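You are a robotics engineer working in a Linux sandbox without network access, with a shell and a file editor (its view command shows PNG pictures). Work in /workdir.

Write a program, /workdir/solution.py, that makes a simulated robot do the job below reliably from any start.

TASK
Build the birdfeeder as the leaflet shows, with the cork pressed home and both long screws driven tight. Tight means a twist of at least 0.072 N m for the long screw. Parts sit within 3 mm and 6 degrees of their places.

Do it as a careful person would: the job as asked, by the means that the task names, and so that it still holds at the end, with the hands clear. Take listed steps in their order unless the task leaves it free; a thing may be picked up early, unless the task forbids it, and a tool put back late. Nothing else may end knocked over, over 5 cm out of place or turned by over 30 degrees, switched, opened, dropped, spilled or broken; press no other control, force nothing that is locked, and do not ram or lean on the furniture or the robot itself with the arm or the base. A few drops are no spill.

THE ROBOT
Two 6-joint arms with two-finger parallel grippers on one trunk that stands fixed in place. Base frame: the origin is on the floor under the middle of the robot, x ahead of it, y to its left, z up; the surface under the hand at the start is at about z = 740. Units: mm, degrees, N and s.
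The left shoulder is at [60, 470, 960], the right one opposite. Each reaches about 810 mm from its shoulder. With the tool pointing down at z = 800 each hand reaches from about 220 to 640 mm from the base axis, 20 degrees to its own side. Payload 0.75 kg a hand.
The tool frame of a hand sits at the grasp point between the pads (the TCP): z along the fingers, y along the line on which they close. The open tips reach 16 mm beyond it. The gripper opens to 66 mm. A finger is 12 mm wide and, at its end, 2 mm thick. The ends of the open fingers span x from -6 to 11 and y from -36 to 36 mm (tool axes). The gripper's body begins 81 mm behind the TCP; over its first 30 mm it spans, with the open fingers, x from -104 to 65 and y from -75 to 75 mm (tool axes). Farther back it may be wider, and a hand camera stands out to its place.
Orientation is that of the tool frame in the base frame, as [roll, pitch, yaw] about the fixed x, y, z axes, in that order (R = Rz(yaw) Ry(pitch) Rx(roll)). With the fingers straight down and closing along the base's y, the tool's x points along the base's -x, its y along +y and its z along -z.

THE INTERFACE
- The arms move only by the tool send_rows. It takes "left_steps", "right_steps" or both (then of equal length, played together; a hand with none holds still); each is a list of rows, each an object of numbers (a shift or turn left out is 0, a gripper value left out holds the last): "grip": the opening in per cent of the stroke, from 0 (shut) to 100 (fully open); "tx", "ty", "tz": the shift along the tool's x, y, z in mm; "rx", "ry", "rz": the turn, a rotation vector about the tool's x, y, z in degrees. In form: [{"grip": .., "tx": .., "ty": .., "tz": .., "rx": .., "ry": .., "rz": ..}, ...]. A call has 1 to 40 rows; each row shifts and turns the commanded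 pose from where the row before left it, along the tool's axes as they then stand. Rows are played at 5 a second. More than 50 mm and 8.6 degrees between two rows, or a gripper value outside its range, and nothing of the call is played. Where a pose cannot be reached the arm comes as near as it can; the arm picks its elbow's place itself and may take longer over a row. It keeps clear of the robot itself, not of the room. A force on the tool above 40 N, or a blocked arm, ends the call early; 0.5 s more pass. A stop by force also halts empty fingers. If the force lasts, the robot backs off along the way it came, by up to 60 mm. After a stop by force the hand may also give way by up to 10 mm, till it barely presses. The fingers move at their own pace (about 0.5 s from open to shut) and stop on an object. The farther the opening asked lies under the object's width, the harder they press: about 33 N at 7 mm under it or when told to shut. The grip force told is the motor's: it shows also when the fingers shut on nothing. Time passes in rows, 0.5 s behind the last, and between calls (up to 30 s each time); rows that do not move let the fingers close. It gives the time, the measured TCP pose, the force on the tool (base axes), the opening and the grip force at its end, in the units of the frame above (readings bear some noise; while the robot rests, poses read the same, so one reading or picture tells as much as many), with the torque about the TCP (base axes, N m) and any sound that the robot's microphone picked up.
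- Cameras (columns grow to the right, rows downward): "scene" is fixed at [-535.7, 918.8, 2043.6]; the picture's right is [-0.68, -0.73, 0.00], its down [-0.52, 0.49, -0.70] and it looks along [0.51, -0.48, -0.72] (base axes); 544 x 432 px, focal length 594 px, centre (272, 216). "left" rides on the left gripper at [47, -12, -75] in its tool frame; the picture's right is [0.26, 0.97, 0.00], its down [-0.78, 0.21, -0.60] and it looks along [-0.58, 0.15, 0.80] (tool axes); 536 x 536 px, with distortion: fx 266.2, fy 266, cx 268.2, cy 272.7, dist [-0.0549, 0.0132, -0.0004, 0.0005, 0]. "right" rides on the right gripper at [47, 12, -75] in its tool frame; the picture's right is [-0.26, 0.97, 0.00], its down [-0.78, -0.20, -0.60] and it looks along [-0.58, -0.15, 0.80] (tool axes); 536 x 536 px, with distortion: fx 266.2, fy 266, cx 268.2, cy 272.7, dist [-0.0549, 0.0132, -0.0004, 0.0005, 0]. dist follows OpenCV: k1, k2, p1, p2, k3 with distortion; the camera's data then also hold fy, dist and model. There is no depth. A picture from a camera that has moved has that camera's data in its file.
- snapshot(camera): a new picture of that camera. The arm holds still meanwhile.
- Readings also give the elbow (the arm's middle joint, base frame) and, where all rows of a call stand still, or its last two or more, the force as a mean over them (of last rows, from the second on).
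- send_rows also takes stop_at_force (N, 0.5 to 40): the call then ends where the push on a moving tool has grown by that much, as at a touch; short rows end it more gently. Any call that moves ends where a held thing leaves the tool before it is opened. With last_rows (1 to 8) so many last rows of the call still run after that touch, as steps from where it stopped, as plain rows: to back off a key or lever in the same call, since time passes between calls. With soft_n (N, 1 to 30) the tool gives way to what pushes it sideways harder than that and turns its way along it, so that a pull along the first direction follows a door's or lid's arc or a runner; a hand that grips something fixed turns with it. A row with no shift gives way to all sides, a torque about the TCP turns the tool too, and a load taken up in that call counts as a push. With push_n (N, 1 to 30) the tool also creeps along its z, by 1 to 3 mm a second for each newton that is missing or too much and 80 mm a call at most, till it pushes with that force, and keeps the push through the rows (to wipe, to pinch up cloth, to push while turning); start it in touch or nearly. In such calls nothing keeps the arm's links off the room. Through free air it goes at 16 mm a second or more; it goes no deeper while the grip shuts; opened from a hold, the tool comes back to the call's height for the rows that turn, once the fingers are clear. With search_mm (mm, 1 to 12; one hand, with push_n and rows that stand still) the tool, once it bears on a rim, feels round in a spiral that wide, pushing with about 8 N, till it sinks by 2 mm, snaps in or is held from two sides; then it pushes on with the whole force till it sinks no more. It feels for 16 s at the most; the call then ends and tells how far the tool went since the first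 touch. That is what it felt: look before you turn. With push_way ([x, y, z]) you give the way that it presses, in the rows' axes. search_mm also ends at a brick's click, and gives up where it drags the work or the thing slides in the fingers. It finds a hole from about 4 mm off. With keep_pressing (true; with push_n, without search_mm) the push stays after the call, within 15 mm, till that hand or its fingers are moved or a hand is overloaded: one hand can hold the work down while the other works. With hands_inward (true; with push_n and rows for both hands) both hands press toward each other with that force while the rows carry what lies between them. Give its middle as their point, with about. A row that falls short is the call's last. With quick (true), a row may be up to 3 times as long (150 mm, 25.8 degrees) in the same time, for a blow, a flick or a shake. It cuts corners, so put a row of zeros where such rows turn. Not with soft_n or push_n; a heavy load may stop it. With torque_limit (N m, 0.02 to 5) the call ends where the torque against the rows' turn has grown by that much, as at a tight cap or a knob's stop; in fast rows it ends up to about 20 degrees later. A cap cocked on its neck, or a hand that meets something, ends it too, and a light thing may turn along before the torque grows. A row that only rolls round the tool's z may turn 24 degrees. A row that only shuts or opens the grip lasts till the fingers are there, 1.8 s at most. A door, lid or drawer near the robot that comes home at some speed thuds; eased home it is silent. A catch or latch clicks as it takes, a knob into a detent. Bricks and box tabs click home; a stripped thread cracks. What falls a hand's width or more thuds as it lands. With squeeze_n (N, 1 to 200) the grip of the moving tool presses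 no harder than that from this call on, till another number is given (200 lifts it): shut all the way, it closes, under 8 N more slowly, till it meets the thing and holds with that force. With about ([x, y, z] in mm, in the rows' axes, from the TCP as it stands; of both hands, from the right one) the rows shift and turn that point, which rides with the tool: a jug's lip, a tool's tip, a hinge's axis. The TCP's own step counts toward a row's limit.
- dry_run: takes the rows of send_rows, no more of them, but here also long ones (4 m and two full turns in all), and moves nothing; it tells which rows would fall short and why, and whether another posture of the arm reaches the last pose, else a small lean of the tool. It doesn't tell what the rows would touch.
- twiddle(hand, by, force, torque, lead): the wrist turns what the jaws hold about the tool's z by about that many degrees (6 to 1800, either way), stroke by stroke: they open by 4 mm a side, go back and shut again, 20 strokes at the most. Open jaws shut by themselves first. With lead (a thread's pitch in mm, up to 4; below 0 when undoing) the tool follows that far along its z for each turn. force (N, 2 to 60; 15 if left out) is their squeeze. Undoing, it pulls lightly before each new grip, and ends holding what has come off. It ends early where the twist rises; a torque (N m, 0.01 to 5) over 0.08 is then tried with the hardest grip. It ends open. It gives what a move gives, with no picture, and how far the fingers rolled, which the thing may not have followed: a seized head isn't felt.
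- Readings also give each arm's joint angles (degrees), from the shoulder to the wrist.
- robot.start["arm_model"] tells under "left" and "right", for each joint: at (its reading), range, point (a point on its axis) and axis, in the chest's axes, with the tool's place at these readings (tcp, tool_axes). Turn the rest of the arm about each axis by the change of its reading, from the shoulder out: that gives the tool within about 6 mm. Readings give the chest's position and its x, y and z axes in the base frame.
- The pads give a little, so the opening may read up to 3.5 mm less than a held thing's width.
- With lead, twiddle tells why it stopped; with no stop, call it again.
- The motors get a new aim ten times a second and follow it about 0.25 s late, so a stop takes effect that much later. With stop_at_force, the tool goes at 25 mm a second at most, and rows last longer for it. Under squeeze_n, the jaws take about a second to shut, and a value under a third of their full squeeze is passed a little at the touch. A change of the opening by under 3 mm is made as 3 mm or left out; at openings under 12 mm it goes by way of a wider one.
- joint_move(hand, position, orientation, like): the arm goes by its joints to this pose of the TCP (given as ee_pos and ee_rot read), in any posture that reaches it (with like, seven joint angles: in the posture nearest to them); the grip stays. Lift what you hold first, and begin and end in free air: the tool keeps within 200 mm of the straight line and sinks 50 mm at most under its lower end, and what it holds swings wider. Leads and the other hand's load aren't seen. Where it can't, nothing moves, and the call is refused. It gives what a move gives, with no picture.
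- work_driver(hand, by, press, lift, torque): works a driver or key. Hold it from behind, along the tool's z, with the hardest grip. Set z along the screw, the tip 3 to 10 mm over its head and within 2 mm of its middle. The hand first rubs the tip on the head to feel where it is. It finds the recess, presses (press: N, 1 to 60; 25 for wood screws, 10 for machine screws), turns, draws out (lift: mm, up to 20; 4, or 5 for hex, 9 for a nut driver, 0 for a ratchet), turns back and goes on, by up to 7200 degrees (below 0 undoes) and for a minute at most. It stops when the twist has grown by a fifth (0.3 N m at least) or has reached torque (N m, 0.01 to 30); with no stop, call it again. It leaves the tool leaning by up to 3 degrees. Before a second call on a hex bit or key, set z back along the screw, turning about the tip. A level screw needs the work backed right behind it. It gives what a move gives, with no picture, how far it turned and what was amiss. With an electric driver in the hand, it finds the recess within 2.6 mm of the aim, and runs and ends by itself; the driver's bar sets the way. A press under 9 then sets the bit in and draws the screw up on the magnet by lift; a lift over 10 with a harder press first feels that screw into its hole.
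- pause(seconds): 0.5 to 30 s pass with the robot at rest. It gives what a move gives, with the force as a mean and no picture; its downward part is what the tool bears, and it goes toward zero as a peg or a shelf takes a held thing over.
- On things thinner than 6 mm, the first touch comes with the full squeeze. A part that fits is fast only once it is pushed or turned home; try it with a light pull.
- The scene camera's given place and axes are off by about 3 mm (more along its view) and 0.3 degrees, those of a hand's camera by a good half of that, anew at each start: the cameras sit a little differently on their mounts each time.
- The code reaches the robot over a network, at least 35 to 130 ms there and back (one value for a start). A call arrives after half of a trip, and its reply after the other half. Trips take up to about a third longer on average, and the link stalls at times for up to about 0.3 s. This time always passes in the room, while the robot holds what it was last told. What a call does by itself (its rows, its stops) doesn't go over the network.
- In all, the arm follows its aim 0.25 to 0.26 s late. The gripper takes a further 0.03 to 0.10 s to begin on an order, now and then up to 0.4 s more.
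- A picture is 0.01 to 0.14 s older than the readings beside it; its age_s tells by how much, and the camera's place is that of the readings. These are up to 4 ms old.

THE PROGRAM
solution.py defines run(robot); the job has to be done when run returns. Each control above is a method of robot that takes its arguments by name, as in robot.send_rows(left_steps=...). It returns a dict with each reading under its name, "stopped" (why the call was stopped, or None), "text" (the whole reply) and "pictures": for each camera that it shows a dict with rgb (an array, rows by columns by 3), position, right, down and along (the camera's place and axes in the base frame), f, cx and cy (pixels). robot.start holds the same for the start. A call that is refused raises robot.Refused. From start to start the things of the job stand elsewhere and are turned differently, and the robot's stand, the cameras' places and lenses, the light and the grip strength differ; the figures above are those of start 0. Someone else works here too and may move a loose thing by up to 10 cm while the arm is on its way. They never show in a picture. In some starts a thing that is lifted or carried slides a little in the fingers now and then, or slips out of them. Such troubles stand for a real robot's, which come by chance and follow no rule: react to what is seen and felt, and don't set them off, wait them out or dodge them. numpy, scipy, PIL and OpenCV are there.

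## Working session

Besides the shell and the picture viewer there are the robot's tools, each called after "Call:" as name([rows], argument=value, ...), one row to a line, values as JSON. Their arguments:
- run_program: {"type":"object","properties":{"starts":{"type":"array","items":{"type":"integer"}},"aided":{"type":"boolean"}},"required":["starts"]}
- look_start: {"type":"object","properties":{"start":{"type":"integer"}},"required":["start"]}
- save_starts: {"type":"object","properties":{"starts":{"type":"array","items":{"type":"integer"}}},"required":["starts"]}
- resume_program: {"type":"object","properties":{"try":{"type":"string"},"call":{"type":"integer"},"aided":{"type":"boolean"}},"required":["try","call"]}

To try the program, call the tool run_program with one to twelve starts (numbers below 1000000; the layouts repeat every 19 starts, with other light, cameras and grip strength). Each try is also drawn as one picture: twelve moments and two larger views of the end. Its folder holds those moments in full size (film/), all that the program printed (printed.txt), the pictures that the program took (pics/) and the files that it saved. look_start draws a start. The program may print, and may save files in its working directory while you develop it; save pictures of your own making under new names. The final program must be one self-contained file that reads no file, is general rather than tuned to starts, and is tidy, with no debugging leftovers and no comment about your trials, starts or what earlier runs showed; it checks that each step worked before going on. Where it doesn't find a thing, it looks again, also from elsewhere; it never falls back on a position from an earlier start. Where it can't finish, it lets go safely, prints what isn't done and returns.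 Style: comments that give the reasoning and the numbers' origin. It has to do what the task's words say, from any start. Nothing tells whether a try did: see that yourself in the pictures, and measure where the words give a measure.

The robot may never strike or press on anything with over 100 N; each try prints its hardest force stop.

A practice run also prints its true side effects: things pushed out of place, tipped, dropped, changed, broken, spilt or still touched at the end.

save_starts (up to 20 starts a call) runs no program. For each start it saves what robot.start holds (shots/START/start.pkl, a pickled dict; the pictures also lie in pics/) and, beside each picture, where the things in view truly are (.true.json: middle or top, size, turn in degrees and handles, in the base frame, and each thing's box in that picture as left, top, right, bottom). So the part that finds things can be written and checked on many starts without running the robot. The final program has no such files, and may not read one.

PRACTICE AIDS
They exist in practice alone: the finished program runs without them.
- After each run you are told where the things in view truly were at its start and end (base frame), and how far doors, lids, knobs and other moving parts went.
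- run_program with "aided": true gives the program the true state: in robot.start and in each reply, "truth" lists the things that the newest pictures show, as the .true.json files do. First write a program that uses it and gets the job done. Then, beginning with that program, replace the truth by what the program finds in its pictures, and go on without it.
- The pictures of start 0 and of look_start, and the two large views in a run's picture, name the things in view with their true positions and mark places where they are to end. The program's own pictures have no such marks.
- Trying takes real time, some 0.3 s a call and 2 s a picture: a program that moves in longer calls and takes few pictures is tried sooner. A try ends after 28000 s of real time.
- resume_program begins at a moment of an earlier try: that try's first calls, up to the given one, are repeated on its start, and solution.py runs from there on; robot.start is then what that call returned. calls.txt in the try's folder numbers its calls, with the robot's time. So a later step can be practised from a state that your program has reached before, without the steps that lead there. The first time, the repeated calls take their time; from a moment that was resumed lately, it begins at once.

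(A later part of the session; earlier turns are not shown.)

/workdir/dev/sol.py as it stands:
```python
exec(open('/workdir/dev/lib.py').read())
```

```bash
cd /workdir; cat src/h_bench.py src/j_survey.py
```

```text
# ----------------------------------------------------------------------------
# The bench: both hands and all things found so far.
# ----------------------------------------------------------------------------
# Till the table has been searched, everything up to the height of a standing driver counts as taken,
# and so does the far side, where the leaflet leans.
UNSEEN = [(Shape([box(150, 900, -700, 700, TABLE, TABLE + 230, False)], step=50), np.eye(4)),
          (Shape([box(650, 900, -700, 700, TABLE, TABLE + 270, False)], step=50), np.eye(4))]
FEWEST = 20.0   # pixels of edge; fewer tell nothing


class Bench:
    def __init__(self, robot):
        self.robot, self.belief, self.things, self.unseen = robot, Belief(), [], UNSEEN
        self.left, self.right = self.hands = Hand(self, 'left'), Hand(self, 'right')

    def call(self, control, **arguments):
        try:
            reply = getattr(self.robot, control)(**arguments)
        except self.robot.Refused as refusal:
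            raise Trouble(f'{control} was refused: {refusal}') from None
        if reply.get('heard'): note('heard', reply['heard'])  # DEV
        for hand in self.hands:
            if hand.name + '_ee_pos' in reply:
                hand.moved_to(hand.solve(hand.reading(reply)))
                hand.width = reply[hand.name + '_grip_width']
        return reply

    def other(self, hand):
        return self.right if hand is self.left else self.left

    def of(self, kind):
        return [thing for thing in self.things if thing.kind is kind]

    def solids(self, without=()):
        """The things that are in no hand, but for those named and what rests in them."""
        return self.unseen + [(thing.shape, thing.pose()) for thing in self.things
                              if not thing.missing() and not {*thing.carriers()} & {*without, *self.hands}]

    def space(self, hand, without=(), postures=None):
        """The other arm counts where it stands, unless other postures, or none, are given."""
        other = self.other(hand)
        return Space(hand, self.solids(without), other, [other.q] if postures is None else postures)

    def make_way(self, hand, postures):
        """Parks the other arm if it is near any of the postures."""
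        other = self.other(hand)
        space = Space(hand, [], other, [other.q], furniture=False)
        if any(space.room(q, OPENING, hand.load(), 30) < 30 for q in postures if q is not None):
            self.park(other)

    def travel(self, hand, goal, width=None, may_park=True):
        """Takes the hand to the joint angles; the other arm makes way if it has to. Out of a narrow place
        it goes slowly, and then needs less of a berth."""
        if goal is None:
            raise Trouble(f'the {hand.name} arm cannot reach')
        widest, speed = max(hand.width, width or 0), FAST if hand.held is None else 0.75 * FAST
        for berth in (BERTH, BERTH, 12, 7, 3):
            path = self.space(hand).route(hand.q, goal, widest, hand.load(), berth=berth)
            if path is not None:
                note('berth', berth) if berth < BERTH else 0  # DEV
                return hand.follow(path, speed * (berth / BERTH) ** 0.7, width)
            if may_park:
                self.park(self.other(hand))
        raise Trouble(f'no free way for the {hand.name} arm')

    def visit(self, hand, postures):
        """Takes the empty hand to the first of the postures that has a free way; tells whether one had."""
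        for q in postures:
            if q is hand.q:
                return True
            path = self.space(hand).route(hand.q, q, OPENING, tries=10)
            if path is not None:
                hand.follow(path, FAST, OPENING)
                return True
        return False

    def park(self, hand):
        """Takes the hand to its own side, high up."""
        goal = hand.joints_for(pose((290, 470 * hand.side, 1070), facing(0)))
        if np.abs(goal - hand.q).max() > 5:
            self.travel(hand, goal, may_park=False)

    def snap(self, hand):
        picture = self.call('snapshot', camera=hand.name)['pictures'][hand.name]
        hand.moved_to(hand.solve(given_pose(picture) @ inv(hand.mount)))
        return View(hand, picture, hand.q, hand.width)

    def add(self, kind, T, deviations, parent=None):
        self.things.append(Thing(self.belief, kind, T, deviations, parent))
        return self.things[-1]

    def screens(self, point, thing=None):
        """What may hide the thing from a viewpoint: the other things and the other gripper, in the camera's frame."""
        other, back = self.other(point.arm), inv(point.pose())
        solids = [(t.shape, t.pose()) for t in self.things if t is not thing and not t.missing()] + [(other.gripper(), other.pose())]
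        return [(shape, back @ T) for shape, T in solids]

    def match(self, view, thing, guess=None):
        """The thing's fit in the view; None if it does not show there. Low views show fewer of its edges
        than those from above, by which it was found."""
        expected, doubt = self.belief.relative(view, thing)[0], self.belief.doubt(view, thing)
        match = view.match(thing.shape, expected, doubt, self.screens(view, thing), guess, 8 if guess is None else 12)
        return match if match and match.support >= min(thing.kind.least, 0.32) and match.length >= FEWEST else None

    def absorb(self, views, thing, guess=None):
        """Learns from each view in turn; tells how many pixels of edge then fit in all."""
        matches = []
        for view in views:
            matches.append(self.match(view, thing, guess))
            if matches[-1]:
                self.belief.learn(view, thing, matches[-1].T, matches[-1].weight, matches[-1].pull)
        matches[:-1] = [match and self.match(view, thing) for view, match in zip(views, matches[:-1])]
        return sum(match.length for match in matches if match)

    def slide(self, views, thing):
        """Long edges go on fitting where a thing has been slid along them. So shifts along its axes are tried, up
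        to the 10 cm that someone may move it: edges that show count for a shift, those that are due against it.
        Tells whether one was clearly better, and then has the thing there."""
        sights = [(view, self.belief.relative(view, thing)[0], self.screens(view, thing)) for view in views]

        def merit(shift):
            total = 0.0
            for view, T, screens in sights:
                rows = view.visible(thing.shape, T @ pose(shift), screens, stride=2)
                if len(rows):
                    edges = Edges(view.lens, rows, T @ pose(shift), 2 * thing.shape.step)
                    total += 4 * (view.nearest(edges, 1.5)[1] - 0.7 * thing.kind.least * view.arm.clarity) @ edges.share
            return total

        slides = [by * axis for axis in (EX, EY)[:1 if thing.kind is PERCH else 2] for by in range(-102, 103, 4) if abs(by) > 4]
        here, (best, k) = merit(np.zeros(3)), max((merit(shift), k) for k, shift in enumerate(slides))
        note('  slide', thing.kind.name, int(here), int(best), slides[k][:2])  # DEV
        if best < here + 0.05 * abs(here) + 5:
            return False
        thing.T = thing.T @ pose(slides[k])
        self.belief.loosen(thing.block, np.r_[3 * np.abs(unit(slides[k])), 0, 0, 0])
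        return True

    def measure(self, views, thing, upset=None):
        """Learns from the views; tells whether they show the thing. upset: the covariance of a disturbance
        that it may have had, which is believed only if it brings clearly more edges to fit."""
        before = self.belief.state()
        was = [self.belief.relative(view, thing)[0] for view in views]  # DEV
        length = self.absorb(views, thing)
        # The larger a thing, the more of its edges may fit somewhere by chance.
        chance = 2 * math.sqrt(thing.shape.half[:2].prod()) / 3
        needed = max(1.12 * length + 15 if thing.seat is None else 1.2 * length + 15 + chance, FEWEST + chance)
        best = self.belief.state()
        steady = length  # DEV
        for first in range(0 if upset is None else len(views)):
            self.belief.restore(before)
            self.belief.loosen(thing.block, upset)
            moved = self.absorb(views[first:] + views[:first], thing)
            if moved > needed:
                length, needed, best = moved, moved, self.belief.state()
        self.belief.restore(best)
        note('  see', ''.join(view.arm.name[0] for view in views), thing.kind.name, 'MOVED %d >' % steady if steady != length else '', int(length), tw(inv(was[0]) @ self.belief.relative(views[0], thing)[0]))  # DEV
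        for k, view in enumerate(views): record(len(views) - 1 - k, thing.kind.name, was[k], self.belief.relative(view, thing)[0])  # DEV
        return length > 0


# ----------------------------------------------------------------------------
# The survey: views from above, which calibrate the arms on the base and cover the table.
# ----------------------------------------------------------------------------
LOW, HIGH = (170, -500), (750, 590)   # the corners of the table's part that is within reach
CELLS = np.array([(x, y, TABLE + 15.0) for x in range(LOW[0] + 10, HIGH[0], 25) for y in range(LOW[1], HIGH[1], 25)])
# Large and plain things first: each hides its own edges from the search for the next.
STOCK = ((LEAFLET, 1), (ROOF, 1), (DRIVER, 1), (DRIVER_BLOCK, 1), (SCREW_BLOCK, 1), (PERCH_RACK, 1), (GABLE, 2), (WEDGE, 1),
         (PANE_RACK, 1), (PERCH, 2), (CORK, 1), (HANGER, 1))


def lying(kind, mm, degrees):
    """The deviations of a thing that rests on the table; a round one has no yaw to be unsure of."""
    return spread((mm, mm, 0.2), (0.1, 0.1, degrees if kind.symmetry > 15 else 0.1))


class Survey:
    def __init__(self, bench):
        self.bench, self.views, self.base = bench, [], None
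        self.misses = []   # the places at which a thing has been missed
        self.seen = np.zeros(len(CELLS))
        self.outlooks = {hand: self.draw_outlooks(hand) for hand in bench.hands}

    def draw_outlooks(self, hand):
        """Viewpoints drawn at random high over the hand's side: joints, how well each cell shows, camera."""
        space, random, found = Space(hand, UNSEEN), np.random.default_rng(1), []
        point = Viewpoint(hand, hand.q, OPENING)
        while len(found) < 400:
            x, y, z, yaw, pitch, roll = random.uniform((200, -20, 1010, -130, -25, -20), (560, 560, 1090, 130, 35, 20))
            point.q = hand.joints_for(pose((x, y * hand.side, z), facing(yaw, pitch, roll)), margin=12)
            if point.q is not None and point.q[4] > 25 and abs(point.q[3]) < 70 and space.room(point.q, OPENING) >= BERTH:
                found.append((point.q, self.quality(point), point.pose()))
        return found

    @staticmethod
    def quality(point):
        """For each cell: 1 where a millimetre of it covers 0.6 pixels or more."""
        T = point.pose()
        sight = CELLS - T[:3, 3]
        density = point.lens.focal[0] ** 2 * -sight[:, 2] / np.linalg.norm(sight, axis=1) ** 3
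        return np.minimum(density / 0.6 ** 2, 1) * point.shows(apply(inv(T), CELLS))

    def view_from(self, hand, merit):
        """Takes a picture from the outlook of most merit for the way there. None is used twice."""
        outlooks = self.outlooks[hand]
        outlooks.sort(key=lambda outlook: merit(*outlook) / (1 + np.abs(outlook[0] - hand.q).max() / 250))
        q = outlooks.pop()[0]
        self.bench.make_way(hand, [q])
        self.bench.travel(hand, q, OPENING)
        self.views.append(self.bench.snap(hand))
        self.seen += self.quality(self.views[-1])
        return self.views[-1]

    def calibrate(self, hand):
        """Four views of the base from unlike postures. Till then the camera may be 6 degrees off, so the
        base is searched for in each picture anew. A sharp camera gives it a support of 0.7."""
        point, postures, supports = Viewpoint(hand, hand.q, OPENING), [], []
        middle = np.linalg.norm(CELLS[:, :2] - (460, 20), axis=1) < 200

        def merit(q, cells, camera):
            if self.base is None:
                return np.minimum(cells, np.maximum(1.2 - self.seen, 0.1))[middle].sum()
            points = apply(inv(camera) @ self.base.T, BASE.shape.wire[::20])
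            unlike = min([80] + [np.linalg.norm((q - p) * (1, 1, 1, 1.5, 1.5, 0.5)) for p in postures])
            return point.shows(points).mean() ** 3 / np.linalg.norm(points.mean(0)) * unlike

        for _ in range(9):
            support = self.sight_base(self.view_from(hand, merit))
            if support:
                postures.append(hand.q)
                supports.append(support)
            if len(postures) == 4:
                hand.clarity = min(np.median(supports) / 0.7, 1.0)
                return
        raise Trouble(f'the {hand.name} camera did not find the base')

    def sight_base(self, view):
        """The support for the base in the view, or 0. Wrong fits stay under 0.4; a blurred right one has 0.45."""
        centre, span = (np.array([460, 20]), 200) if self.base is None else (self.base.T[:2, 3], 110)
        for T, _ in Chart([view], centre - span, centre + span, blur=4).places(BASE, 2):
            guess, doubt = inv(view.pose()) @ T, np.diag(spread(20, 5) ** 2)
            match = view.match(BASE.shape, guess, doubt, search=12)
            if match and match.support > 0.42 and match.length > 500:
                if self.base is None:
                    self.base = self.bench.add(BASE, T, lying(BASE, 30, 10))
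                elif np.linalg.norm((T - self.base.T)[:2, 3]) > 45:
                    self.base.put(None, T, lying(BASE, 30, 10))
                turned = abs(wrap(yaw_of(T) - yaw_of(self.base.T))) > 90
                return match.support * (self.bench.absorb([view], self.base, match.T @ flat(0, 0, 0, 180 * turned)) > 0)
        return 0

    def cover(self, hand, wanted, worth):
        """More views while one brings that many cells nearer to what is wanted of each."""
        def gain(q, cells, camera):
            return np.minimum(cells, np.maximum(wanted - self.seen, 0)).sum()

        while max(gain(*outlook) for outlook in self.outlooks[hand]) > worth:
            view = self.view_from(hand, gain)
            if self.base.parent is None and not self.base.lost:
                self.bench.absorb([view], self.base)

    def examine(self, kind, T, thing=None):
        """The support that the four best views give to a thing near that pose, and the pose that they fit."""
        sights = []
        for view in self.views:
            expected, screens = inv(view.pose()) @ T, self.bench.screens(view, thing)[:-1]
            rows = view.visible(kind.shape, expected, screens, stride=4)
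            if len(rows) > 3:
                sights.append((Edges(view.lens, rows, expected, 4 * kind.shape.step).share.sum(), view, expected, screens))
        shown, due, twist = 1e-6, 100.0, np.zeros(6)
        for _, view, expected, screens in sorted(sights, key=lambda sight: -sight[0])[:4]:
            match = view.match(kind.shape, expected, np.diag(spread((4, 4, 1.5), (0.4, 0.4, 3)) ** 2), screens)
            if match:
                shown, due = shown + match.length, due + match.length / max(match.support, 1e-3)
                twist += match.length * to_twist(inv(expected) @ match.T)
        return shown / due, T @ from_twist(twist / shown * (1, 1, 0, 0, 0, 1))

    def rested(self, kind, T):
        """Views from above hardly tell a perch's height, but its place does: along a slot of the rack it lies in that."""
        for rack in self.bench.of(PERCH_RACK) if kind is PERCH else []:
            x, y = apply(inv(rack.pose()), T[:3, 3])[:2]
            if abs(x) < 70 and abs(abs(y) - SLOT) < 12 and abs(wrap(yaw_of(T) - yaw_of(rack.pose()), 180)) < 8:
                return rack.pose() @ flat(x, math.copysign(SLOT, y), 0) @ kind.rests[1]
        return flat(*T[:2, 3], TABLE, yaw_of(T)) @ kind.rests[0]

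    def fits_in(self, kind, T):
        """No two things share a place, but for a driver's shaft and the hole in its block."""
        drivers = self.bench.of(DRIVER) if kind is DRIVER_BLOCK else []
        if drivers and np.abs(np.abs(apply(inv(T), drivers[0].pose()[:3, 3])[:2]) - (41.5, 0)).max() > 12:
            return False
        return all(gap(kind.shape, T, thing.shape, thing.pose(), 0) > -3.5
                   for thing in self.bench.things if not thing.missing() and thing not in drivers)

    def find(self, kind, count, low=LOW, high=HIGH, lead=1.0):
        """Up to that many poses of things of the kind that are not known yet, each with `lead` times the
        merit of the best rival."""
        known = [(thing.shape, thing.pose()) for thing in self.bench.things if not thing.missing()]
        if kind is LEAFLET:
            places = Chart(self.views, (600, -100), (900, 450), known, reach=220).places(kind, 12, (-125, -55))
        else:
            places = Chart(self.views, low, high, known).places(kind, 12)
        turns = (0, 180) if kind is GABLE else (0,)
        # Any pale board's edge scores up to 0.18 as a perch.
        faint, rated = 0.21 if kind is PERCH else 0.04, []
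        for T, score in places:
            # A clear favourite needs no rivals; the leaflet's long edge leaves it free to slide.
            sure = sum(support > 1.5 * kind.least for _, support, _ in rated) >= count
            if score < faint or sure and score < (0.8 if kind is LEAFLET else 0.9) * places[count - 1][1]:
                break
            support, T = max((self.examine(kind, self.rested(kind, T) @ flat(0, 0, 0, yaw)) for yaw in turns), key=lambda fit: fit[0])
            T = self.rested(kind, T)
            if support > kind.least * (0.75 if score > 0.4 else 1) and self.fits_in(kind, T):
                rated.append((score * support ** 2, support, T))
                note('find', kind.name, score, support, T[:3, 3], yaw_of(T))  # DEV
        found = []
        for merit, _, T in sorted(rated, key=lambda rating: -rating[0]):
            if all(gap(kind.shape, T, kind.shape, other, 0) >= 0 and np.linalg.norm((T - other)[:3, 3]) > 10 for _, other in found):
                found.append((merit, T))
        rival = found[count][0] if len(found) > count else 0
        return [T for merit, T in found[:count] if merit >= lead * rival]

    def fill(self, holder):
        """Racks and blocks tell where their contents stand; the close look before a grasp confirms it."""
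        add = self.bench.add
        if holder.kind is PANE_RACK:
            for s in SIGNS:
                add(PANE, pose((0, s * 30, 7.8)), spread((2, 0.5, 0.3), (1, 0.1, 0.3)), holder)
        elif holder.kind is SCREW_BLOCK:
            for s in SIGNS:
                add(SCREW, pose((s * 25, 0, 6)), spread(0.4, (0.25, 0.25, 0.1)), holder)
        elif holder.kind is DRIVER_BLOCK:
            driver, = self.bench.of(DRIVER)
            x = math.copysign(41.5, apply(inv(holder.T), driver.T[:3, 3])[0])
            driver.put(holder, pose((x, 0, 6)), spread(1, (0.7, 0.7, 3)))
            add(HAND_DRIVER, pose((-x, 0, 0)), spread(1, 1), holder)

    def list_stock(self, lead=1.0):
        """Adds what the views show of the things still missing; returns the names of the rest."""
        bench = self.bench
        for kind, count in STOCK:
            if len(bench.of(kind)) < count and (kind is not DRIVER_BLOCK or bench.of(DRIVER)):
                for T in self.find(kind, count - len(bench.of(kind)), lead=lead):
                    self.fill(bench.add(kind, T, lying(kind, 3, 2)))
        return [kind.name for kind, count in STOCK if len(bench.of(kind)) < count]

    def take_stock(self):
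        """Finds everything; while something is missing or in doubt the table is covered more densely."""
        bench = self.bench
        bench.park(bench.right)
        for wanted, lead in ((1.8, 1.8), (3.0, 1.4), (4.2, 1.0)):
            for hand in bench.hands:
                if wanted < 2:
                    self.calibrate(hand)
                self.cover(hand, wanted * (CELLS[:, 1] > (0 if hand is bench.left else -np.inf)), 25)
                bench.park(hand)
            missing = self.list_stock(lead)
            if not missing:
                bench.unseen, self.views = [], []
                return
        raise Trouble('not found: ' + ', '.join(missing))

    def find_again(self, thing):
        """Looks for a thing that did not show where it was thought to be: there and around first, then everywhere.
        Missed three times at one place on the table, it is taken for a false find."""
        last, bench = thing.pose()[:2, 3], self.bench
        self.misses.append(last)
        false = thing.parent is None and thing is not self.base and sum(np.linalg.norm(last - at) < 15 for at in self.misses) == 3
        self.views, self.seen = [], np.zeros(len(CELLS))
        for reach, wanted in ((170, 1.8), (300, 2.5), (1200, 3.0)):
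            near = np.abs(CELLS[:, :2] - last).max(1) < reach
            for hand in sorted(bench.hands, key=lambda hand: -hand.side * last[1]):
                if hand.held is None:
                    self.cover(hand, wanted * near, 0.08 * min(near.sum(), 300))
            thing.lost = False
            support, T = self.examine(thing.kind, thing.pose(), thing)
            note('still', thing.kind.name, support)  # DEV
            if support > 1.2 * thing.kind.least and not false:
                thing.T = thing.T @ inv(thing.pose()) @ T
                bench.belief.loosen(thing.block, lying(thing.kind, 2, 2))
                return
            thing.lost = True
            for T in self.find(thing.kind, 1 + false, np.maximum(last - reach, LOW), np.minimum(last + reach, HIGH)):
                if not false or np.linalg.norm(T[:2, 3] - last) > 25:
                    thing.put(None, T, lying(thing.kind, 3, 2))
                    thing.lost = False
                    return
        raise Trouble(f'the {thing.kind.name} is lost')
```

```bash
cd /workdir; cat src/k_plan.py; cat dev/harness.py
```

```text
# ----------------------------------------------------------------------------
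# Plans: which hand takes a thing by which grasp, so that it can also put it in its place.
# ----------------------------------------------------------------------------
HOVER = 22.0   # mm over the entry at which a carried part is first measured
LOOK = 55.0    # mm farther back than just clear, from where a thing is first looked at


class Grasp:
    """T: the tool in the thing's frame; the fingers meet it at the point, `beyond` mm behind their ends.
    size: its width there. depth: how far the fingers must draw back to be clear of it. A flat thing
    that is taken askew is held by two edges only: that does for setting it aside, not for seating it."""

    def __init__(self, point, yaw, pitch, roll, size, opening, depth, cost=0.0, beyond=0.0, round_=False):
        self.contact = TIP - beyond * EZ
        self.T = pose(point, facing(yaw, pitch, roll)) @ pose(-self.contact)
        self.size, self.opening, self.depth = size, opening, depth / math.cos(pitch * DEG)
        self.cost = cost + (pitch / 28) ** 2 + (roll / (16 if round_ else 6)) ** 2
        self.rough = abs(roll) > 6 and not round_

    def holds(self, width):
        """The opening reads up to 3.5 mm less than a held thing's width."""
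        return max(self.size - (12 if self.rough else 4.5), 0.6) < width < self.size + 3


@functools.lru_cache(None)
def grasps(kind, odd=0):
    """The usual grasps lie on a grid of hand angles. For tight places there are as many odd ones as asked for,
    drawn from between its lines, with the fingers less wide open. The fingers' ends are 10 mm wide, so a
    pitched hand is raised by 5 mm times the pitch's sine."""
    random = np.random.default_rng(odd)

    def both(*values):
        return sorted({s * value for value in values for s in SIGNS})

    def each(*choices):
        """Lists stand for ranges, tuples for alternatives."""
        if not odd:
            return itertools.product(*choices)
        return zip(*(random.uniform(c[0], c[-1], odd) if isinstance(c, list) else random.choice(c, odd) for c in choices))

    def sin(degrees):
        return abs(math.sin(degrees * DEG))

    around, spare = both(*range(0, 181, 30)), [0, 6] if odd else [0]
    if kind is BASE:
        return ([Grasp((x, s * 71, 18.5 + 5 * sin(pitch)), yaw, pitch, 0, 8, 22, 18)
                 for x, s, yaw, pitch in each(both(0, 45), SIGNS, (0, 180), both(0, 15, 30))]
                + [Grasp((s * 106, y, 18.5 + 5 * sin(pitch)), yaw, pitch, 0, 8, 22, 18)
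                   for y, s, yaw, pitch in each(both(30), SIGNS, (90, 270), both(0, 15, 30))])
    if kind is WEDGE:
        # Rolled by over 12 degrees, the upper finger would meet the slope and ride up on it.
        return [Grasp((x, 0, max(7.3, 2 + (27.5 - less / 2) * sin(roll)) + 5 * sin(pitch)), yaw, pitch, roll, 40, 52 - less, 34,
                      cost=abs(x) / 10)
                for x, yaw, pitch, roll, less in each(both(0, 32), (0, 180), both(0, 10, 20, 30, 40), both(0, 4, 8, 12), spare)]
    if kind is PERCH:
        # The lower finger must stay off the table, which leaves less of it beyond the perch's axis.
        return [Grasp((x, 0, 0), yaw, pitch, roll, 12, opening, 18, cost=max(2 - beyond, 0) ** 2 + abs(x) / 30,
                      beyond=beyond, round_=True)
                for x, yaw, pitch, roll in each(both(75 if odd else 0), (0, 180), both(0, 12, 24), both(0, 8, 16, 24, 32))
                for opening in [max(24 - abs(roll) / 3.5, 17)]
                for beyond in [min(3.5, 5.3 - (opening / 2 + 1.5) * sin(roll) - 5 * sin(pitch))]]
    if kind is GABLE:
        return [Grasp((0, 0, 76), yaw, pitch, roll, 18, 36 - less, 33)
                for yaw, pitch, roll, less in each((90, 270), both(0, 10, 20, 30), both(0, 5), spare)]
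    if kind is PANE:
        return [Grasp((0, 0, 50), yaw, pitch, 0, 3, 20, 27) for yaw, pitch in each((0, 180), both(0, 15, 30))]
    if kind is ROOF:
        return [Grasp((0, 0, 32 + 5 * sin(pitch)), yaw, pitch, roll, 44, 58 - less, 19)
                for yaw, pitch, roll, less in each((0, 180), both(0, 12, 24, 34), both(0, 4), spare)]
    if kind is CORK:
        return [Grasp((0, 0, 13.5 + 5 * sin(pitch)), yaw, pitch, roll, 34, 49 - less, 19)
                for yaw, pitch, roll, less in each(around, both(0, 12, 24, 36), both(10 if odd else 0), spare)]
    if kind is HANGER:
        # By the ring's faces; or by its rim, which lets the hand lean across the hanger as well.
        return ([Grasp((0, 0, 39.5 + 5 * sin(pitch)), yaw, pitch, 0, 4.8, 22, 31)
                 for yaw, pitch in each((0, 180), both(0, 12, 24, 36, 45))]
                + [Grasp((0, 0, 49.7), yaw, pitch, roll, 25, 40 - less, 28, cost=3, round_=True,
                         beyond=min(7, 9.5 - (21.5 - less / 2) * sin(roll)))
                   for yaw, pitch, roll, less in each((90, 270), both(12, 24, 36, 45), both(20 if odd else 0), spare)])
    if kind is SCREW:
        # From the side, under the head, so that the pads hold the shaft itself; and with the camera on the
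        # lower side, since from above a finger hides the shaft.
        return [Grasp((0, 0, 108), yaw, pitch * s, 0, 4, 24, 22, cost=8 * (s < 0) - 2, beyond=7)
                for yaw, pitch, s in each(around, [40, 55], SIGNS)]
    # The driver, by its pads; from right behind, unless only a leaning hand can draw it out.
    return [Grasp((0, 0, 138 + abs(pitch) / 3), yaw, pitch, 0, 42, 64, 90, cost=abs(pitch) / 4)
            for pitch, yaw in each([0] if not odd else both(16), (-90, 90))]


def likenesses(kind):
    """The turns of a thing that make no difference to it."""
    if kind is PERCH:
        return [pose(axes=turn(EZ, yaw) @ turn(EX, roll)) for yaw in (0, 180) for roll in range(-32, 33, 8)]
    return [flat(0, 0, 0, yaw) for yaw in range(0, 360, max(kind.symmetry, 30))]


# Seats leave half a millimetre of play and the arms scatter by more, so a part goes in as by hand: tilted
# and off to one side, one corner first, which then slides to the seat's wall and leads the rest. The
# arm's springiness keeps the forces at a few newtons.
# For each kind: its long axis, the height below which it is safely in, and its poses over the seat as
# (shift along, shift across at the low end and at the high end, height of each end, roll in degrees).
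STROKES = {
    WEDGE: (EX, 3.8, ((3, 2.5, 2.5, 12, 19, 3), (3, 2.5, 2.5, 5.5, 12.5, 3), (-3, 2.5, 2.5, 5.5, 12.5, 3),
                      (-2, 2.5, 2.5, 2, 2, 3), (-1, -3, -3, 2, 2, 3), (0, 0, 0, 0, 0, 0))),
    PERCH: (EX, 5.0, ((3.5, 0, 0, 13, 22, 0), (3.5, 0, 0, 4, 13, 0), (-3.5, 0, 0, 4, 13, 0), (-2, 0, 0, 1, 2, 0),
                      (0, 0, 0, 0, 0, 0))),
    GABLE: (EY, 3.0, ((3, 2.5, 2.5, 12, 19.5, 3), (3, 2.5, 2.5, 6, 13.5, 3), (3, -3, -3, 5.5, 13, 3),
                      (-3, -1, -1, 5, 12.5, 1.5), (-2, 0, 0, 2, 4, 0), (0, 0, 0, -2, -2, 0))),
    # A gable leans outward under a tenth of a newton and falls back by itself. So each end of a pane is
    # lowered clear of its gable, pushed against the face beside the groove, and swept sideways till the
    # groove falls onto it. The first end pushes its gable 7 mm out of the way to let the second down.
    PANE: (EX, 63.0, ((9, 3.5, 3.5, 78, 92, 0), (9, 3.5, 3.5, 63, 80, 0), (2, 3.5, 3.5, 63, 80, 0), (2, -3.5, 0, 63, 80, 0),
                      (-8, 0, 4, 62, 79, 0), (-8, 0, 4, 60, 62, 0), (-1, 0, 4, 60, 61, 0), (-1, 0, -4, 60, 60, 0),
                      (0, 0, 0, 57, 57, 0))),
}


@functools.lru_cache(None)
def stroke(kind, sign):
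    """The part's poses in its seat's frame; the sign tells which end goes first."""
    axis, _, rows = STROKES[kind]
    along, across, length = sign * axis, np.cross(EZ, axis), 2 * kind.shape.half @ axis
    poses = []
    for shift, low_y, high_y, low_z, high_z, roll in rows:
        low, high = across * low_y + EZ * low_z, across * high_y + EZ * high_z
        axes = turn(np.cross(along, high - low), 1 / DEG / length) @ turn(np.cross(across, EZ), roll)
        poses.append(pose(shift * along + (low + high) / 2, axes))
    return poses


class Goal:
    """Where a thing is let go: `short` mm over the pose T, after it has come down by `entry`.
    seat: that place in the base's frame, if it is one of the feeder's. kept: a tool is not let go there."""

    def __init__(self, T, entry, seat=None, likeness=np.eye(4), short=0.0, cost=0.0, kept=False):
        self.T, self.entry, self.seat, self.likeness, self.short = T, entry, seat, likeness, short
        self.cost, self.kept = cost, kept


def strain(hand, T):
    """A cost for a stretched arm, which sags, and for a wrist near straight or far rolled, which swings."""
    span = np.linalg.norm(T[:3, 3] - WRIST * T[:3, 2] - hand.shoulder)
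    q = hand.joints_for(T) if span < REACH + 5 else None
    if q is None:
        return math.inf
    return (max(span - 550, 0) / 30) ** 2 + (max(30 - q[4], 0) / 12) ** 2 + (max(abs(q[3]) - 60, 0) / 30) ** 2


def lift_of(thing):
    """The first move with a thing: up, right out of the feeder if it sticks in that, and outward too if it
    lies at the stand's edge."""
    kind, lift = thing.kind, thing.kind.lift
    if isinstance(thing.parent, Thing) and thing.parent.kind is BASE:
        lift = max(SEATS[kind][0][2, 3] + kind.entry + 10 - thing.T[2, 3], 25)
    return lift * EZ + max(195 - thing.pose()[0, 3], 0) * EX


class Planner:
    """For one hand, in the room as it is; the other arm will make way."""

    def __init__(self, bench, hand, thing):
        self.hand, self.thing, self.memory = hand, thing, {}
        self.before, self.after = bench.space(hand, postures=[]), bench.space(hand, [thing], postures=[])

    def crowding(self, space, legs):
        """legs: (tool pose or None, opening, load)."""
        cost = 0.0
        for T, width, load in legs:
            q = None if T is None else self.hand.joints_for(T)
            cost += math.inf if q is None else space.crowding(q, width, load)
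            if cost == math.inf:
                break
        return cost

    def taking(self, grasp):
        if grasp not in self.memory:
            hand, T = self.hand, self.thing.pose() @ grasp.T
            cost = self.crowding(self.before, [(T, grasp.opening, ())] + [
                (hand.standoff(T, grasp.depth + more), width, ())
                for more, width in ((0, grasp.opening), (LOOK / 2, (grasp.opening + OPENING) / 2), (LOOK, OPENING))])
            if cost < math.inf:
                lifted = shifted(T, lift_of(self.thing))
                cost += self.crowding(self.after, [(lifted, grasp.size, ())]) + max(strain(hand, lifted) - strain(hand, T), 0)
            self.memory[grasp] = cost
        return self.memory[grasp]

    def candidates(self, odd, limit):
        """(Cost, grasp) for the grasps within reach; of the odd ones only the 25 that take the thing best."""
        costs = [(grasp.cost + strain(self.hand, self.thing.pose() @ grasp.T), grasp) for grasp in grasps(self.thing.kind, odd)]
        costs = sorted((option for option in costs if option[0] < limit), key=lambda option: option[0])
        if not odd:
            return costs
        kept = []
        for cost, grasp in costs:
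            if cost < limit and cost + self.taking(grasp) < limit:
                kept = sorted(kept + [(cost, grasp)], key=lambda option: option[0] + self.taking(option[1]))[:25]
                limit = kept[-1][0] + self.taking(kept[-1][1]) if len(kept) == 25 else limit
        return kept

    def placing(self, grasp, held, goal):
        T = shifted(goal.T @ held, goal.short * EZ)
        key = (np.rint(T[:3] * (20, 20, 20, 1)) + 0.0).tobytes()
        if key not in self.memory:
            opening, load = min(grasp.opening, grasp.size + 10), [(self.thing.shape, inv(held))]
            legs = [(T, opening, ()), (shifted(goal.T @ held, (goal.entry + HOVER) * EZ), grasp.size, load)]
            if not goal.kept:
                legs.append((self.hand.standoff(T, grasp.depth + 10), opening, ()))
            self.memory[key] = self.crowding(self.after, legs)
            if goal.seat is not None and self.thing.kind in STROKES:
                start, tool = goal.T @ inv(goal.likeness), goal.likeness @ held
                self.memory[key] += min(max(strain(self.hand, start @ move @ tool) for move in stroke(self.thing.kind, sign))
                                        for sign in SIGNS) / 2
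        return self.memory[key]


def plan(bench, thing, goals, limit):
    """The hand, grasp and goal of least cost, or None. A thing that is held already keeps its grasp. The
    odd grasps come in where the usual ones cost over 10, and ten times as many where none takes the thing."""
    holder = thing.parent if thing.parent in bench.hands else None
    planners, best = [Planner(bench, hand, thing) for hand in ([holder] if holder else bench.hands)], None
    for odd in (0, 2000, 20000):
        options = []
        for planner in planners:
            hand = planner.hand
            for cost, grasp in [(0, hand.grasp)] if holder else planner.candidates(odd, limit):
                held = inv(thing.T) if holder else grasp.T
                for goal in goals:
                    if goal.seat is None or not grasp.rough:
                        hover = shifted(goal.T @ held, (goal.entry + HOVER) * EZ)
                        swing = angle_between(hover[:3, 0], (thing.pose() @ held)[:3, 0]) / 400
                        options.append((cost + goal.cost + strain(hand, hover) + swing, planner, grasp, held, goal))
        for cost, planner, grasp, held, goal in sorted(options, key=lambda option: option[0]):
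            if cost >= limit:
                break
            cost += 0 if holder else planner.taking(grasp)
            if cost < limit:
                cost += planner.placing(grasp, held, goal)
            if cost < limit:
                best, limit = (planner.hand, grasp, goal), cost
        if holder or limit <= 10 or odd and options:
            break
    if best: note('plan', thing.kind.name, best[0].name, 'cost', float(limit), 'grasp', tw(inv(DOWN_T) @ best[1].T)[3:], 'odd' * (best[1] not in grasps(thing.kind, 0)), 'goal', best[2].T[:3, 3], yaw_of(best[2].T), best[2].short)  # DEV
    return best


def watch_points(bench, watcher, thing, T, anchor, postures=None):
    """(The doubt in mm that it leaves, joint angles), best first, for each place from which a hand's camera
    shows a thing at the pose T against the anchor that it goes into. If the other hand holds the thing,
    that one will take up the postures, and its own picture counts too."""
    hand = bench.other(watcher)
    space = bench.space(watcher, postures=postures)
    tool = T @ inv(thing.T) if postures else hand.pose()
    others = [(t.shape, t.pose()) for t in bench.things
              if t is not thing and t is not anchor and np.linalg.norm((t.pose() - T)[:2, 3]) < 280]
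    subjects = [(thing.shape, T), (anchor.shape, anchor.pose())]
    # What counts is the end that goes in. But of a screw in its hole only the head shows, at a known height.
    sunk = thing.kind is SCREW and not postures
    corners = apply(T, thing.shape.corners)
    heights = corners[:, 2] * (-1 if sunk else 1)
    foot = corners[heights < heights.min() + 7]
    moves = np.vstack([np.c_[np.eye(3), -skew(point)] * [[1], [1], [0.5]] for point in foot]) / math.sqrt(len(foot))

    def information(point, gripper):
        back, doubt = inv(point.pose()), 0
        for (shape, at), other in zip(subjects, subjects[::-1]):
            rows = point.visible(shape, back @ at, [(s, back @ To) for s, To in others + gripper + [other]], stride=3)
            weight = np.diag((spread((5, 5, 0.1), 0.01) if sunk and shape is thing.shape else spread(5, 5)) ** -2.0)
            if len(rows) > 3:
                edges = Edges(point.lens, rows, back @ at, 3 * shape.step)
                # Some 0.4 of the edges in sight are found, and too few make no match.
                weight = weight + edges.J.T @ (edges.weights(0.4)[:, None] * edges.J) * (4 * 0.4 * edges.share.sum() > FEWEST)
            doubt = doubt + adjoint(at) @ np.linalg.inv(weight) @ adjoint(at).T
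        return np.linalg.inv(doubt)

    own = information(Viewpoint(hand, postures[0], hand.width), []) if postures else 0
    point, camera = Viewpoint(watcher, watcher.q, OPENING), watcher.camera_on_hand()
    # The picture is freest some 12 degrees above its middle.
    sight = camera[:3, :3] @ (0, -math.sin(12 * DEG), math.cos(12 * DEG))
    candidates = [watcher.q] + [
        watcher.joints_for(pose(foot.mean(0) + 10 * EZ, facing(yaw, pitch)) @ pose(-distance * sight - camera[:3, 3]), margin=8)
        for yaw, pitch, distance in itertools.product(range(0, 360, 30), (15, 33, 50), (145, 175) if sunk else (180, 250, 320))]
    rated = []
    for point.q in candidates:
        if point.q is not None and point.q[4] > 15 and space.room(point.q, OPENING, enough=30) >= (30 if postures else BERTH):
            doubt = moves @ np.linalg.inv(own + information(point, [(hand.gripper(), tool)])) @ moves.T
            effort = 1 + np.abs(point.q - watcher.q).max() / 1000 + 0.15 * (point.q is not watcher.q)
            rated.append(((math.sqrt(np.trace(doubt)) + 0.15) * effort, point.q))
    note('watch', watcher.name, len(rated), np.sort([r[0] for r in rated])[:3])  # DEV
    return sorted(rated, key=lambda rating: rating[0])
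"dev only: runs the job with logging and checkpoints; tmp/resume.txt names a checkpoint to go on from"
import sys, os, pickle, time, traceback, json
sys.path.insert(0,'/workdir/dev')
import sol, wrap as W
import numpy as np
def consts():
    C={}
    for n,v in vars(sol).items():
        if isinstance(v,sol.Kind): C[n]=v; C[n+'.shape']=v.shape
    return C
class Pk(pickle.Pickler):
    def __init__(s,f,robot): super().__init__(f); s.ids={id(v):n for n,v in consts().items()}; s.ids[id(robot)]='robot'
    def persistent_id(s,o): return s.ids.get(id(o))
class Un(pickle.Unpickler):
    def __init__(s,f,robot): super().__init__(f); s.C=dict(consts(),robot=robot)
    def persistent_load(s,n): return s.C[n]
def save(job,what):
    r=job.bench.robot; sol.note('=====',what); views=job.survey.views; job.survey.views=[]
    shapes=[h.shapes for h in job.bench.hands]
    for h in job.bench.hands: h.shapes={}
    with open(f'ck{r.n}.pk','wb') as f: Pk(f,r).dump(job)
    for h,s in zip(job.bench.hands,shapes): h.shapes=s
    job.survey.views=views
    stop=cfg().get('stop'); ctypes.CDLL('libc.so.6').malloc_trim(0)
    if open('notes.txt').read().count('TROUBLE')>=cfg().get('troubles',99): raise Stop
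    if stop and stop in what: raise Stop
class Stop(BaseException): pass
def cfg():
    try: return json.load(open('/workdir/tmp/cfg.json'))
    except Exception: return {}
def restore(path,robot):
    with open(path,'rb') as f: job=Un(f,robot).load()
    for h in job.bench.hands: h.__dict__.setdefault('played',0); h.__dict__.setdefault('clarity',1.0); h.__dict__.setdefault('shyness',4.5)
    job.survey.__dict__.setdefault('misses',[])
    return job
import fcntl, ctypes
_find=sol.Survey.find
def find(s,*a,**k):
    with open('/workdir/tmp/lock%d'%(os.getpid()%2),'w') as f:
        try: return _find(s,*a,**k)
        finally: ctypes.CDLL('libc.so.6').malloc_trim(0)
sol.Survey.find=find
def run(robot,main=None):
    robot=W.Log(robot); sol.CLOCK[0]=robot; sol.NOTEF[0]=open('notes.txt','w'); sol.CHECK[0]=save; sol.FITF[0]=open('fits.pk','wb'); t0=time.time(); c0=time.process_time()
    ck=cfg().get('resume')
    if ck and robot.start['t']>0:
        def when(c):
            n=c.split('ck')[-1][:-3]
            return next(float(l.split()[1]) for l in open('/workdir/runs/'+c.split('/')[0]+'/notes.txt') if l.split()[0]==n)
        ck=min(ck,key=lambda c:abs(when(c)-robot.start['t'])) if isinstance(ck,list) else ck; print('resumed',ck)
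        job=restore('/workdir/runs/'+ck,robot); robot.n=int(ck.split('ck')[-1][:-3])
        if 'stage' in cfg(): job.stage=cfg()['stage']
        exec(cfg().get('patch',''),vars(sol),{'job':job})
    else: job=sol.Job(robot)
    try: (main or (lambda j: j.run() if hasattr(j,'run') else j.build()))(job)
    except Stop: print('stopped by cfg')
    except Exception: print(traceback.format_exc()[-900:])
    print('calls',robot.n,'sim %.0f real %.0f cpu %.0f'%(robot.last['t'],time.time()-t0,time.process_time()-c0),'MB',__import__('resource').getrusage(0).ru_maxrss//1024)
```

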